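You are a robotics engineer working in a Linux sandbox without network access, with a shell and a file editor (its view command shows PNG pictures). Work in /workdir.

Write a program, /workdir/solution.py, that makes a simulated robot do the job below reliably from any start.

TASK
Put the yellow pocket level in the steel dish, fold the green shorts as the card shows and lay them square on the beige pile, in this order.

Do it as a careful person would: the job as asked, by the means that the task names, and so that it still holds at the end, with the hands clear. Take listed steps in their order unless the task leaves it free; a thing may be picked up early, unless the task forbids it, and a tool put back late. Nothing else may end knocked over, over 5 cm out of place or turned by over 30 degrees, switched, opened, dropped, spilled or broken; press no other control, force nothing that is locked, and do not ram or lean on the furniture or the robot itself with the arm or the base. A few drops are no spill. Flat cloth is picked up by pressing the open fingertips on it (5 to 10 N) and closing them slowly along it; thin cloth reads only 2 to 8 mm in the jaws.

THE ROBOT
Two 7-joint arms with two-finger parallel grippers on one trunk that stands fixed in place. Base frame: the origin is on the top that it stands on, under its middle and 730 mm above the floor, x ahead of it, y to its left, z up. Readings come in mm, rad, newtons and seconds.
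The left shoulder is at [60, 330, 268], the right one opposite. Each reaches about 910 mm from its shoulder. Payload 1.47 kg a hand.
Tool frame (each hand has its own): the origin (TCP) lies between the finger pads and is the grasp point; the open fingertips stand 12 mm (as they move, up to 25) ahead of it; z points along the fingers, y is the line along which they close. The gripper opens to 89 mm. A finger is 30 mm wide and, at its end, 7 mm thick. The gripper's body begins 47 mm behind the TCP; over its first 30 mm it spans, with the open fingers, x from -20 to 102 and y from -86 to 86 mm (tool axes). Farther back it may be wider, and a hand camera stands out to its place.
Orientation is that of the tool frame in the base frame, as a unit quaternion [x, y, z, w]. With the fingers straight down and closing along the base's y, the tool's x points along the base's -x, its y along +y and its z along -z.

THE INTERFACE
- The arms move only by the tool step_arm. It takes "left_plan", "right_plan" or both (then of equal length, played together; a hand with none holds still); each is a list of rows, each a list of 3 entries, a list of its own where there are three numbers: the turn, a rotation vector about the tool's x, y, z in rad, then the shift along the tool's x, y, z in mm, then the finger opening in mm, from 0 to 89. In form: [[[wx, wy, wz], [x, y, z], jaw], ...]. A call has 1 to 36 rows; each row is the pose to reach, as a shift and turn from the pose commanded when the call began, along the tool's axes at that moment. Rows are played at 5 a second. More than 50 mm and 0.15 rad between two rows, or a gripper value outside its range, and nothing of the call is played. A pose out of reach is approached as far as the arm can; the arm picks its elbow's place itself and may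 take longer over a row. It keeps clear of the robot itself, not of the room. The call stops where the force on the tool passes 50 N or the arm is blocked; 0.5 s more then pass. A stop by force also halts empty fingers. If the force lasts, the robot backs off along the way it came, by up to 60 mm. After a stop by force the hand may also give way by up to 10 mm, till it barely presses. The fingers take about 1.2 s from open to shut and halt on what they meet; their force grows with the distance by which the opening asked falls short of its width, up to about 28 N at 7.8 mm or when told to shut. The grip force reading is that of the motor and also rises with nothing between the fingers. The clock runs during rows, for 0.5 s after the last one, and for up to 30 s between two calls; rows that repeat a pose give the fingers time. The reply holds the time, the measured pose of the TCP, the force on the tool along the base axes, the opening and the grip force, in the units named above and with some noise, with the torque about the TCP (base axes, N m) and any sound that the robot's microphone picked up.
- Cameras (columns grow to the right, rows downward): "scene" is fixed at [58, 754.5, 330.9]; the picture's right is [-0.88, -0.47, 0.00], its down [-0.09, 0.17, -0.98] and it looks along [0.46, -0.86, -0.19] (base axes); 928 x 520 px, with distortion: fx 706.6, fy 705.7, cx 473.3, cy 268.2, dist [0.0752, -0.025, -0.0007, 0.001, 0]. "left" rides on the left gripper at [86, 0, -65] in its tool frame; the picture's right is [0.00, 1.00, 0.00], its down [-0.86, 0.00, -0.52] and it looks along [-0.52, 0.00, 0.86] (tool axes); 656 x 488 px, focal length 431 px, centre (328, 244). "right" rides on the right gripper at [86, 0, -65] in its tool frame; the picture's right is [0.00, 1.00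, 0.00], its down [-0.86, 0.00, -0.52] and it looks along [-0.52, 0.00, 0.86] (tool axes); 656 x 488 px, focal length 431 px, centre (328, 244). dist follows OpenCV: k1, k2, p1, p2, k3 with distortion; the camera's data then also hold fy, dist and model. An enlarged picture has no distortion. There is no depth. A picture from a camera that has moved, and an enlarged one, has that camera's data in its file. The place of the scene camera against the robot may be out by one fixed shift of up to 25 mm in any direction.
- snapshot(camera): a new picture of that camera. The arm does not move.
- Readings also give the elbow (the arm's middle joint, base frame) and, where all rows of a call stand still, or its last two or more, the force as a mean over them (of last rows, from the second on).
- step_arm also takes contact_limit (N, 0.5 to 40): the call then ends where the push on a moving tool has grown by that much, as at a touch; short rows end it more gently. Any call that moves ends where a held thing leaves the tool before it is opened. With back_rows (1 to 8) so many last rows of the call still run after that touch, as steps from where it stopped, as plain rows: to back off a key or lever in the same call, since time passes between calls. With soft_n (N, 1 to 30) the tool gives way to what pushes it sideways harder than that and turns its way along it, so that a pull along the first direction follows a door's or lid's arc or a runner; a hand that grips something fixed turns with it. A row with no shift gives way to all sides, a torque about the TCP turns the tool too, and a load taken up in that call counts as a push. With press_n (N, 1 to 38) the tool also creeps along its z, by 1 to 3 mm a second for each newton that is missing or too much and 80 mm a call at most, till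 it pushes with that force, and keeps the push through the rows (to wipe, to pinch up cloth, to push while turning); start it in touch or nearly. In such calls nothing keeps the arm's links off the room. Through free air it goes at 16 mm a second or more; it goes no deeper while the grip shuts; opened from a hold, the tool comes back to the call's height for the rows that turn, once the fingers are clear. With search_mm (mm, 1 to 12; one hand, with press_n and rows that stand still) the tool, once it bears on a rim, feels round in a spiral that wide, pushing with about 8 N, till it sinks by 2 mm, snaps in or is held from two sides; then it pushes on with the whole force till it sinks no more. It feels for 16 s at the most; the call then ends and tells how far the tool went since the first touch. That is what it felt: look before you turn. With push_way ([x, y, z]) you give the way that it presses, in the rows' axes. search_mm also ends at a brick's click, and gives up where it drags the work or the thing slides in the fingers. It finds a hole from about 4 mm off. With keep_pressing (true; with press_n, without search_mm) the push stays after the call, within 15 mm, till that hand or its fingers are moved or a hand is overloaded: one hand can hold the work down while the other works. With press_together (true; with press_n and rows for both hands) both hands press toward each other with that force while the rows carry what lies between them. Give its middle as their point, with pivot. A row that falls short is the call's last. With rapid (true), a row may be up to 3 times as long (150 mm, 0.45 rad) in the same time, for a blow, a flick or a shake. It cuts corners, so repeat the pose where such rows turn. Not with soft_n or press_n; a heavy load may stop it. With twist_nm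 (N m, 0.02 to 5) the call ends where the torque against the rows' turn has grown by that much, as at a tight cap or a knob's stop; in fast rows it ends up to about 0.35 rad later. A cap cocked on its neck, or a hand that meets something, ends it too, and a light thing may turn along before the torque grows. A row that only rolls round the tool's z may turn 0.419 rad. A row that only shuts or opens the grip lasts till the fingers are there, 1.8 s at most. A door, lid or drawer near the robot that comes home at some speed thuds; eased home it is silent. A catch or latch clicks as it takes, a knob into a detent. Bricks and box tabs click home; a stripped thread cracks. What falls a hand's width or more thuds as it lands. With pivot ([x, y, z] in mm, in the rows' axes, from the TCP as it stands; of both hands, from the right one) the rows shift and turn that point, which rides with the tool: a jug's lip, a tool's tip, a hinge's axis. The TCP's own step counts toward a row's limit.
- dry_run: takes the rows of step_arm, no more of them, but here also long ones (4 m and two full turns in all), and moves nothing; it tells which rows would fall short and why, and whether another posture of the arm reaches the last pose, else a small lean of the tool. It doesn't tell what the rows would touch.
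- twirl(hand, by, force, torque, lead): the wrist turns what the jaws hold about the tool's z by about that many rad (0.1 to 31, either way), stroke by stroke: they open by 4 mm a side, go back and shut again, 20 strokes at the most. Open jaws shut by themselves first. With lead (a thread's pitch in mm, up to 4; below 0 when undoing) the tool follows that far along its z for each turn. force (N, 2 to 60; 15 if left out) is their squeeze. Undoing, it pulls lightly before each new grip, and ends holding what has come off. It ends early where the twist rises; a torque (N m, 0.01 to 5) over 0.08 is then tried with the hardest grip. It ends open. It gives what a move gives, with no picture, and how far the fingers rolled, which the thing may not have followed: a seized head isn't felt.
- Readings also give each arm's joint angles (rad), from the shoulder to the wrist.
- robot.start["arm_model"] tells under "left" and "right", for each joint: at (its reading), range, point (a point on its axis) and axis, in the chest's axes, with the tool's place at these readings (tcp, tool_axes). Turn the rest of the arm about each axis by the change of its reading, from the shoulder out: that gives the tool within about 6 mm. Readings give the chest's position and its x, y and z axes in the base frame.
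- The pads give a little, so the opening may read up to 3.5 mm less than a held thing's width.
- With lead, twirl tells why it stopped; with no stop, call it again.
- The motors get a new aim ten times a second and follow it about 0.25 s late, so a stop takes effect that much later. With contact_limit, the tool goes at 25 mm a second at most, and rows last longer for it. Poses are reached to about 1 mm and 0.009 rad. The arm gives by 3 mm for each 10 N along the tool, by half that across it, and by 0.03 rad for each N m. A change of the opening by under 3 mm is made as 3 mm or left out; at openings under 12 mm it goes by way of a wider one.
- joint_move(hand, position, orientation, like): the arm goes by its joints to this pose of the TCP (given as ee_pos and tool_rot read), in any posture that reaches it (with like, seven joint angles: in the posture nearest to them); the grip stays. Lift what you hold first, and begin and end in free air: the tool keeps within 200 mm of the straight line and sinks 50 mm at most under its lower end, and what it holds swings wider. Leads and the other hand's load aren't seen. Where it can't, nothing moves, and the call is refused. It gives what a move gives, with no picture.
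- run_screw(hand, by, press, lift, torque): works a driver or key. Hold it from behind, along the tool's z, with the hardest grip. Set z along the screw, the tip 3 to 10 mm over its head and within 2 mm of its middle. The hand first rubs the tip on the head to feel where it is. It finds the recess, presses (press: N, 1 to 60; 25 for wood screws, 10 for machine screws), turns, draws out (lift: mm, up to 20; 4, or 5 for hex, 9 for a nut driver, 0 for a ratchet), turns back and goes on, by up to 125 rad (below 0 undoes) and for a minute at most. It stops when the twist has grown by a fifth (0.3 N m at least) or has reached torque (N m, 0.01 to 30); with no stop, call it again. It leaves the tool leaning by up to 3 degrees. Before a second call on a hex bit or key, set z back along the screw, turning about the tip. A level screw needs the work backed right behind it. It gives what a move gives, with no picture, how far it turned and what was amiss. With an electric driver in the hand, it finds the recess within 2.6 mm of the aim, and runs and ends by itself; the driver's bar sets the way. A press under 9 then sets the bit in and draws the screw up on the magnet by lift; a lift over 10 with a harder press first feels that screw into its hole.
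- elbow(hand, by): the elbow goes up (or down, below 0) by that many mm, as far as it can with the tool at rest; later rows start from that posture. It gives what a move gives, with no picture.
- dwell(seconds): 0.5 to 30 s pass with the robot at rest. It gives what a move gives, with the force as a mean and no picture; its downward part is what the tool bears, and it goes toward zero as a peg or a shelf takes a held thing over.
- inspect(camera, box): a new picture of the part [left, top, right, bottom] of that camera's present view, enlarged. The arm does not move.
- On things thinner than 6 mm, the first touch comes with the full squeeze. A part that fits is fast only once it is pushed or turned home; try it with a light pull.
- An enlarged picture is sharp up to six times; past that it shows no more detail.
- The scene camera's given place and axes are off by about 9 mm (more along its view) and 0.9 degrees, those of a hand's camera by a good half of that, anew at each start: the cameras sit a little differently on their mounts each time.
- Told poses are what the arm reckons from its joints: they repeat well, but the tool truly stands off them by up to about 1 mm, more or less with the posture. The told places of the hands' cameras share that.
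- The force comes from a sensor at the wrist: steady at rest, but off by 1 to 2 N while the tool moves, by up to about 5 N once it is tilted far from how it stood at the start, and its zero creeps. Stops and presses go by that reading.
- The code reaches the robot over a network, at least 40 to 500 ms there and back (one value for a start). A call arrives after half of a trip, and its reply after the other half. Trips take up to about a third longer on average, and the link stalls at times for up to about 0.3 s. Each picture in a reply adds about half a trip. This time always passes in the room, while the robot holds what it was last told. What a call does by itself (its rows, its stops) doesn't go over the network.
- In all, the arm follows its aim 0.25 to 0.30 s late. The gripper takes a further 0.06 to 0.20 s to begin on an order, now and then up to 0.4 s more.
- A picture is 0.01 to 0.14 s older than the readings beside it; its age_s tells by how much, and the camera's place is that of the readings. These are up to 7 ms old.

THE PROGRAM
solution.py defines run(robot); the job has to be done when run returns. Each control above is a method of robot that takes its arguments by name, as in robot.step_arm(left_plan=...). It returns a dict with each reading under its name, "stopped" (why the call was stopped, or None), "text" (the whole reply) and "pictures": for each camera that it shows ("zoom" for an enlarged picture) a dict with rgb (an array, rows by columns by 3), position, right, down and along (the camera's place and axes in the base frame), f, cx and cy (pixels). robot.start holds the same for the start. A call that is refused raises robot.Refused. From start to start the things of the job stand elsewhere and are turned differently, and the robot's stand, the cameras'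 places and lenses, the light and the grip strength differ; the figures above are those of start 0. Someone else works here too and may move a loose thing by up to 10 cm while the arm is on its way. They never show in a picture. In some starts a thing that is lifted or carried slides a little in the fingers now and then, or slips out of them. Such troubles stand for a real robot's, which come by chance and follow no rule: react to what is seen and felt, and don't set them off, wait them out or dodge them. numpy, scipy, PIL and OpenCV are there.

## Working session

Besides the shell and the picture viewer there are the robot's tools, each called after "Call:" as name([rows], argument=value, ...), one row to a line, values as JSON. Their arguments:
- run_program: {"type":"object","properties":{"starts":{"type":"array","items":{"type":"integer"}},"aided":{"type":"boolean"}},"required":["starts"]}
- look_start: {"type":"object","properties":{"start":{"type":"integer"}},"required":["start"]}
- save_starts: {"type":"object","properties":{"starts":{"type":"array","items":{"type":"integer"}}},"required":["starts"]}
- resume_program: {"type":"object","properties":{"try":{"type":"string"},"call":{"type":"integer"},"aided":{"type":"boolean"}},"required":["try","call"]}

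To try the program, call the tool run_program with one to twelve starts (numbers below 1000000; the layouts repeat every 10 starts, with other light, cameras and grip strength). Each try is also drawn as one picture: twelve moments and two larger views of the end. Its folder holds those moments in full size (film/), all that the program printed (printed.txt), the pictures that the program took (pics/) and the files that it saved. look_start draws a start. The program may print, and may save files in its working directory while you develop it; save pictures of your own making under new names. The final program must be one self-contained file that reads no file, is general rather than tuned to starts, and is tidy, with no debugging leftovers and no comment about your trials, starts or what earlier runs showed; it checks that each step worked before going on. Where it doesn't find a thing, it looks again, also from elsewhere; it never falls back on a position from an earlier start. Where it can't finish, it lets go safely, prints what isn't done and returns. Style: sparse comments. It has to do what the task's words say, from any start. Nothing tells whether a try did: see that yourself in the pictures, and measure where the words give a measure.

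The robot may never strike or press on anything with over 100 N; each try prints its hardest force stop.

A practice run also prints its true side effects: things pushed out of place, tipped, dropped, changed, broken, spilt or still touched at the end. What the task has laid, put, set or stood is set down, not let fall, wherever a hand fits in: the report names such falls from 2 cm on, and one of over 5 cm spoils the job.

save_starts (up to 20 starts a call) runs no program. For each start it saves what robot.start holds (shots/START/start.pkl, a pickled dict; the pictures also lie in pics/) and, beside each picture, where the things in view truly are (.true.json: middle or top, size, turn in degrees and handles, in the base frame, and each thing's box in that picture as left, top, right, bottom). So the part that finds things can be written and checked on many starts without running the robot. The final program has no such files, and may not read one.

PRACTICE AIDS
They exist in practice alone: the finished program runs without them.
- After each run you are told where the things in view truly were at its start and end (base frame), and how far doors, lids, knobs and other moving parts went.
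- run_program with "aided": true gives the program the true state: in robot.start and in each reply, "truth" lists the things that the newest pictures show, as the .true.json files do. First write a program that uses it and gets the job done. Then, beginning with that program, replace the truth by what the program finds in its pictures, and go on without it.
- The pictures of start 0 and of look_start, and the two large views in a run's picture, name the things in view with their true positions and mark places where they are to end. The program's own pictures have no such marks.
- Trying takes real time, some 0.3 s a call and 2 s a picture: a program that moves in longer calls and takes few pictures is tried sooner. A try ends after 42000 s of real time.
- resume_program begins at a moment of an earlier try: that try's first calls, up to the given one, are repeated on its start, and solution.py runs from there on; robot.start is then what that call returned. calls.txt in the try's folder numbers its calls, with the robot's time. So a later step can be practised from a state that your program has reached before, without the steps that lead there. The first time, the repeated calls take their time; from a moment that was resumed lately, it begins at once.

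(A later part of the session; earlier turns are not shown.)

```bash
cd /workdir; cat dev/e10.py
```

```text
def waist_of(P, toward):
    """The two corners of a waistband on the `toward` side of an outline, counter-clockwise."""
    t, n = bends(P), len(P)
    peaks = [i for i in range(n) if t[i] > 38 and t[i] == t[np.arange(i - 10, i + 11) % n].max()]
    best = None
    for i in peaks:
        for j in peaks:
            e = P[j] - P[i]
            if not 285 < np.linalg.norm(e) < 375 or -perp(unit(e)) @ way(toward) < 0.6:
                continue
            off = np.abs((P[np.arange(i, i + (j - i) % n) % n] - P[i]) @ perp(unit(e))).max()
            sides = [unit(P[(i - 50) % n] - P[i]), unit(P[(j + 50) % n] - P[j])]
            steep = min(s @ perp(unit(e)) for s in sides)
            print("   waist?", P[i], P[j], "off %.0f steep %.2f bends %.0f %.0f" % (off, steep, t[i], t[j]))
            if off < 32 and steep > 0.6 and (best is None or off - t[i] - t[j] < best[0]):
                best = off - t[i] - t[j], corner_at(P, i), corner_at(P, j)
    return best and best[1:]

def tip_grip(corner, style):
    T, e1, e2 = corner
    if style == 0 and abs(e1 @ e2) < 0.6:
        return T + 22 * e1 + 18 * perp(e1), angle(e1), 54
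    m = unit(e1 + e2) if e1 @ e2 > -0.95 else perp(e1)
    return T + 27 * m, angle(m), 46

def take_tip(A, h, corner, style):
    p, hd, jaw = tip_grip(corner, style)
    A.jump(h, at(p, 170), tool(near(A, h, p, hd, 360) if abs(wrap(hd - A.chain[h].bearing(p))) < 150 else hd + 180))
    v = A.look(h)
    if not GHOST:
        c2 = corner_by(outline(v, 5), corner[0], 25)
        print("   tip", h, corner[0], "->", c2[0], "angle", np.degrees(np.arccos(c2[1] @ c2[2])))
        p, hd, jaw = tip_grip(c2, style)
    pinch(A, {h: (p, tool(hd if abs(wrap(hd - A.chain[h].bearing(p))) < 150 else hd + 180), jaw)})

def holds(A, h):
    return A.jaw[h] == 0 and (GHOST or A.gap(h) > 1.5)

def trail(A, h, style, tag):
    s, o = SIDE[h], OTHER[h]
    A.go({h: (at(A.pos(h), max(A.pos(h)[2], 300)),)}, {h: ([320, -s * 130, 650], tool(-s * 90))}, hold=1); A.show("single"); tr(A)
    if not holds(A, h): return
    A.go({h: ([330, s * 330, 300], tool(-s * 90))}, step=40); A.show("trailed")
    v = overview(A, [330, -s * 60], tag, 480, o, True)
    c = extreme(outline(v, 5), -s * 90)
    if GHOST: c = np.array([330, -s * 10.]), way(s * 90 - 35), way(s * 90 + 35)
    take_tip(A, o, c, style)

def edge_grips(A, corners, along, inset, jaw):
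    (pl, al), (pr, ar) = seam_grips(*corners, along, inset)
    return {"left": (pl, tool(al), jaw), "right": (pr, tool(ar + 180), jaw)}

def run(robot):
    A = Arms(robot)
    k = variant(robot)
    style = k % 2
    slope = [[(520, 260)], [(330, 385)]][k // 2 % 2]
    wprofile = [[], [(250, 415)], "swing"][k % 3]
    winset, wjaw, wtension = [(20, 56, 1.5), (28, 60, 3.0)][k // 6]
    ijaw, iinset, cjaw = [(85, 26, 56), (70, 26, 44), (85, 42, 44), (70, 42, 56)][(k + k // 4) % 4]
    djaw = [76, 56][k // 3 % 2]
    print("variant", k, "style", style, slope, "waist", wprofile, winset, wjaw, wtension, "centre", ijaw, iinset, cjaw, "djaw", djaw)
    A.jump("left", [300, 400, 400], tool(0))
    if not GHOST: level_aided(A, robot.start["truth"])
    P = outline(overview(A, [310, 150], "A", 520), 6)
    W1 = corner_by(P, np.array(tr(A)["centre"][:2]) + [156, -50], 25)
    park(A, "left")
    take_tip(A, "right", W1, 0)
    older, waist = "right", None
    for n in range(5):
        have = [h for h in HANDS if holds(A, h)]
        if not have: return
        if len(have) == 1:
            older = have[0]
            A.to(OTHER[older], at(A.pos(OTHER[older]), max(200, A.pos(OTHER[older])[2])), jaw=89); park(A, OTHER[older])
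            trail(A, older, style, "T%d" % n)
        S = Pair(A, {"right": 0, "left": 180}, 400)
        A.go({h: (at(A.pos(h), max(A.pos(h)[2], low(130))),) for h in HANDS}, S.pose([280, 20], 520, 90), hold=1); A.show("hung")
        if not all(holds(A, h) for h in HANDS): continue
        for _ in range(3):
            if (A.force("right") - A.force("left"))[1] / 2 > 1.3: break
            S.span += 30; A.go(S.pose([280, 20], 520, 90)); A.show("span %d" % S.span)
        A.look("scene"); tr(A)
        wide, S.span = S.span, min(S.span, 450)
        first = [S.pose([190, 20], 500, 90)]
        S.span = wide - 10
        A.go(*first, *[S.pose([x, 20], z, 90) for x, z in slope + [(575, 38)]], step=40); A.show("laid")
        release(A, [older], back=(-30, 0))
        P = outline(overview(A, [360, 20], "B%d" % n, 620, older, True), 5)
        waist = waist_of(P, 180)
        if GHOST: waist = n and ((np.array([250., 190]), way(-90), way(15)), (np.array([250., -150]), way(-15), way(90)))
        if waist: break
        c = extreme(P, 180 - SIDE[older] * 30)
        if GHOST: c = np.array([230., -150]), way(0), way(90)
        take_tip(A, older, c, style)
        older = OTHER[older]
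    if not waist: return
    release(A, [OTHER[older]], back=(-30, 0))
    grips = edge_grips(A, waist, 22, winset, wjaw)
    park(A, older)
    seen = []
    for h, c in zip(HANDS, waist):
        A.jump(h, at(grips[h][0], 170), grips[h][1]); v = A.look(h)
        seen.append(c if GHOST else corner_by(outline(v, 5), c[0], 22))
    print("waist", waist[0][0], waist[1][0], "->", seen[0][0], seen[1][0])
    pinch(A, edge_grips(A, seen, 22, winset, wjaw))
    S = Pair(A, {"right": 0, "left": 180}); S.span = min(S.span, 285)
    A.go({h: (at(A.pos(h), low(110)),) for h in HANDS}, S.pose([400, 40], 400, 90), S.pose([380, 40], 540, 90), hold=1); A.show("hung waist")
    S.tauten([380, 40], 540, 90, 335, wtension)
    A.look("scene"); A.look("right"); tr(A)
    if wprofile == "swing":
        A.go(S.pose([135, 40], 510, 90), S.pose([165, 40], 470, 90), S.pose([575, 40], 34, 90), step=49)
    else:
        A.go(S.pose([130, 40], 500, 90), hold=2, step=30)
        A.go(*[S.pose([x, 40], z, 90) for x, z in [(150, 478)] + wprofile + [(575, 34)]], step=36)
    A.show("spread")
    top = (A.pos("left")[:2] + A.pos("right")[:2]) / 2
    release(A, HANDS)
    v = overview(A, [350, 40], "C", 620)

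    M = rectified(v, [350, 40], 0, 350, 1.0, 6, green_of(v).astype(np.uint8) * 255) > 127
    r, c = np.nonzero(cv2.morphologyEx(M.astype(np.uint8), cv2.MORPH_OPEN, np.ones((3, 3))))
    Q = np.stack([700 - r, 390 - c], 1).astype(float)
    Q = Q[(np.abs(Q[:, 1] - 40) < 235) & (Q[:, 0] < 650)]
    if GHOST: a, b = np.array([570., 40]), np.array([165., 40])
    else:
        wx = Q[np.abs(Q[:, 1] - top[1]) < 20][:, 0].max()
        band = Q[np.abs(Q[:, 0] - (wx - 35)) < 5]
        wy = (band[:, 1].min() + band[:, 1].max()) / 2
        hy = wy
        for _ in range(2):
            hx = max(Q[np.abs(Q[:, 1] - hy - s * 45) < 15][:, 0].min() for s in (1, -1))
            ys = np.sort(Q[(np.abs(Q[:, 0] - hx - iinset) < 4) & (np.abs(Q[:, 1] - wy) < 80)][:, 1])
            if len(ys) > 2 and np.diff(ys).max() > 2:
                i = np.argmax(np.diff(ys)); hy = (ys[i] + ys[i + 1]) / 2; print("gap", np.diff(ys).max())
        a, b = np.array([wx - 26, wy]), np.array([hx + iinset, hy])
    print("centre grips", a, b)
    e = angle(a - b)
    grips = {"right": (a, tool(e + 180), cjaw), "left": (b, tool(e), ijaw)}
    for h in ("left", "right"): A.jump(h, at(grips[h][0], 170), grips[h][1]); A.look(h)
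    pinch(A, grips, 8, 6)
    S = Pair(A, {"right": 0, "left": 180}); S.span = min(S.span, 390)
    A.go({h: (at(A.pos(h), low(110)),) for h in HANDS}, S.pose([350, 0], 350, 170), hold=1); A.show("hung centre")
    S.tauten([350, 0], 350, 170, 440)
    A.look("scene"); A.look("right"); A.look("left"); tr(A)
    end = np.array([370, 150])
    A.go(S.pose(end - 300 * way(75), 325, 165), hold=2, step=30)
    A.go(S.pose(end - 270 * way(75), 285, 165), S.pose(end, 34, 165), step=36); A.show("laid centre")
    release(A, HANDS)
    P = outline(overview(A, [350, 40], "D", 600), 8)

    if GHOST: P = np.array([[105, -35], [545, -70], [600, 100], [150, 220]]); P = np.vstack([np.linspace(P[i - 1], P[i], 200) for i in range(4)])
    theta = -20
    for _ in range(3):
        a, b = way(theta), way(theta + 90)
        u, w = P @ a, P @ b
        m = (u > u.max() - 250) & (u < u.max() - 40) & (w > w.max() - 60)
        if m.sum() > 20: theta += np.degrees(np.arctan(np.polyfit(u[m], w[m], 1)[0]))
    a, b = way(theta), way(theta + 90)
    u, w = P @ a, P @ b
    line = np.percentile(u, 94) - 268
    band = w[np.abs(u - line) < 12]
    pl, pr = line * a + (band.max() - 26) * b, line * a + (band.min() + 30) * b
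    print("D grips", pl, pr, "theta", theta, "length", np.ptp(u), "width", np.ptp(w), np.ptp(band))
    if np.ptp(band) < 215 or np.ptp(band) > 330 or abs(theta + 20) > 25: return
    grips = {"left": (pl, tool(theta + 90), djaw), "right": (pr, tool(theta + 90), djaw)}
    for h in ("left", "right"): A.jump(h, at(grips[h][0], 170), grips[h][1])
    pinch(A, grips, press=9, rows=6)
    D = Pair(A, {"right": 0, "left": 0})
    A.go({h: (A.pos(h) + [0, 0, 60],) for h in HANDS}, D.pose([350, 100], 310, 80), D.pose([440, 250], 310, 92), hold=1); A.show("hung half")
    D.tauten([440, 250], 310, 92, D.span + 20)
    A.look("scene"); A.look("right"); tr(A)
    end = np.array([212, 235 + D.span / 2])
    A.go(D.pose(end + [250, -20], 310, 92), D.pose(end + [240, -20], 270, 92), D.pose(end + [25, 0], 75, 92), D.pose(end, 55, 92), step=40); A.show("laid half")
    A.to("right", at(A.pos("right"), low(42)))
    release(A, ["right"], back=(40, -40))
    overview(A, [330, 270], "F", 560, "right", True)
    park(A, "right")
    psi = -8
    goal = np.array([78, 756]) + 12 * way(psi) - 26 * way(psi + 90)
    A.go({"left": (at(A.pos("left") + [-5, 30, 0], low(80)),)}, {"left": ([175, 620, low(85)], tool(psi + 90))}, {"left": (at(goal, low(85)),)}, {"left": (at(goal, low(70)),)}, step=30); A.show("on pile")
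    release(A, ["left"])
    overview(A, [200, 590], "G", 520, "left", True)
```

```bash
cd /workdir; S="6 16 26 36 46 56 66 76 86 96 106 116"; for s in $S; do echo $s $(ls runs/019_start$s/*.png | xargs -n1 basename | tr '\n' ' '); done; python3 dev/mont.py 4 450 $(for s in $S; do ls runs/019_start$s/B0.png 2>/dev/null; done); cp tmp/a.png tmp/b0.png;  python3 dev/mont.py 4 450 $(for s in $S; do ls runs/019_start$s/C.png 2>/dev/null; done); cp tmp/a.png tmp/c.png; python3 dev/mont.py 4 450 $(for s in $S; do ls runs/019_start$s/D.png 2>/dev/null; done); cp tmp/a.png tmp/d.png; python3 dev/mont.py 4 450 $(for s in $S; do ls runs/019_start$s/[FG].png 2>/dev/null; done); cp tmp/a.png tmp/f.png; cat dev/mont.py
```

```text
6 A.png B0.png B1.png C.png D.png F.png G.png T0.png film.png
16 A.png B0.png B1.png C.png D.png F.png G.png T0.png film.png
26 A.png B0.png B1.png B2.png B3.png B4.png T0.png film.png
36 A.png B0.png B1.png C.png D.png F.png G.png T0.png film.png
46 A.png B0.png B1.png B2.png B3.png C.png D.png T0.png film.png
56 A.png B0.png B1.png C.png D.png F.png G.png T0.png film.png
66 A.png B0.png B1.png B2.png B3.png B4.png T0.png film.png
76 A.png B0.png B1.png C.png D.png T0.png film.png
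86 A.png B0.png B1.png C.png D.png T0.png film.png
96 A.png B0.png B1.png C.png D.png T0.png film.png
106 A.png B0.png B1.png C.png D.png F.png G.png T0.png film.png
116 A.png B0.png B1.png C.png D.png T0.png film.png
import sys,cv2,numpy as np,os
def mont(files,out,cols=3,w=656):
    ims=[]
    for f in files:
        i=cv2.imread(f)
        i=cv2.resize(i,(w,int(i.shape[0]*w/i.shape[1])),interpolation=cv2.INTER_AREA)
        p=f.split('/')
        cv2.putText(i,(p[-3] if len(p)>2 else '')+' '+p[-1][:-4],(4,14),0,0.45,(0,0,255),1)
        ims.append(i)
    h=max(i.shape[0] for i in ims)
    ims=[cv2.copyMakeBorder(i,0,h-i.shape[0],0,0,0) for i in ims]
    while len(ims)%cols: ims.append(np.zeros_like(ims[0]))
    cv2.imwrite(out,np.vstack([np.hstack(ims[k:k+cols]) for k in range(0,len(ims),cols)]))
if __name__=='__main__':
    mont(sys.argv[3:],'/workdir/tmp/a.png',int(sys.argv[1]),int(sys.argv[2]))
```

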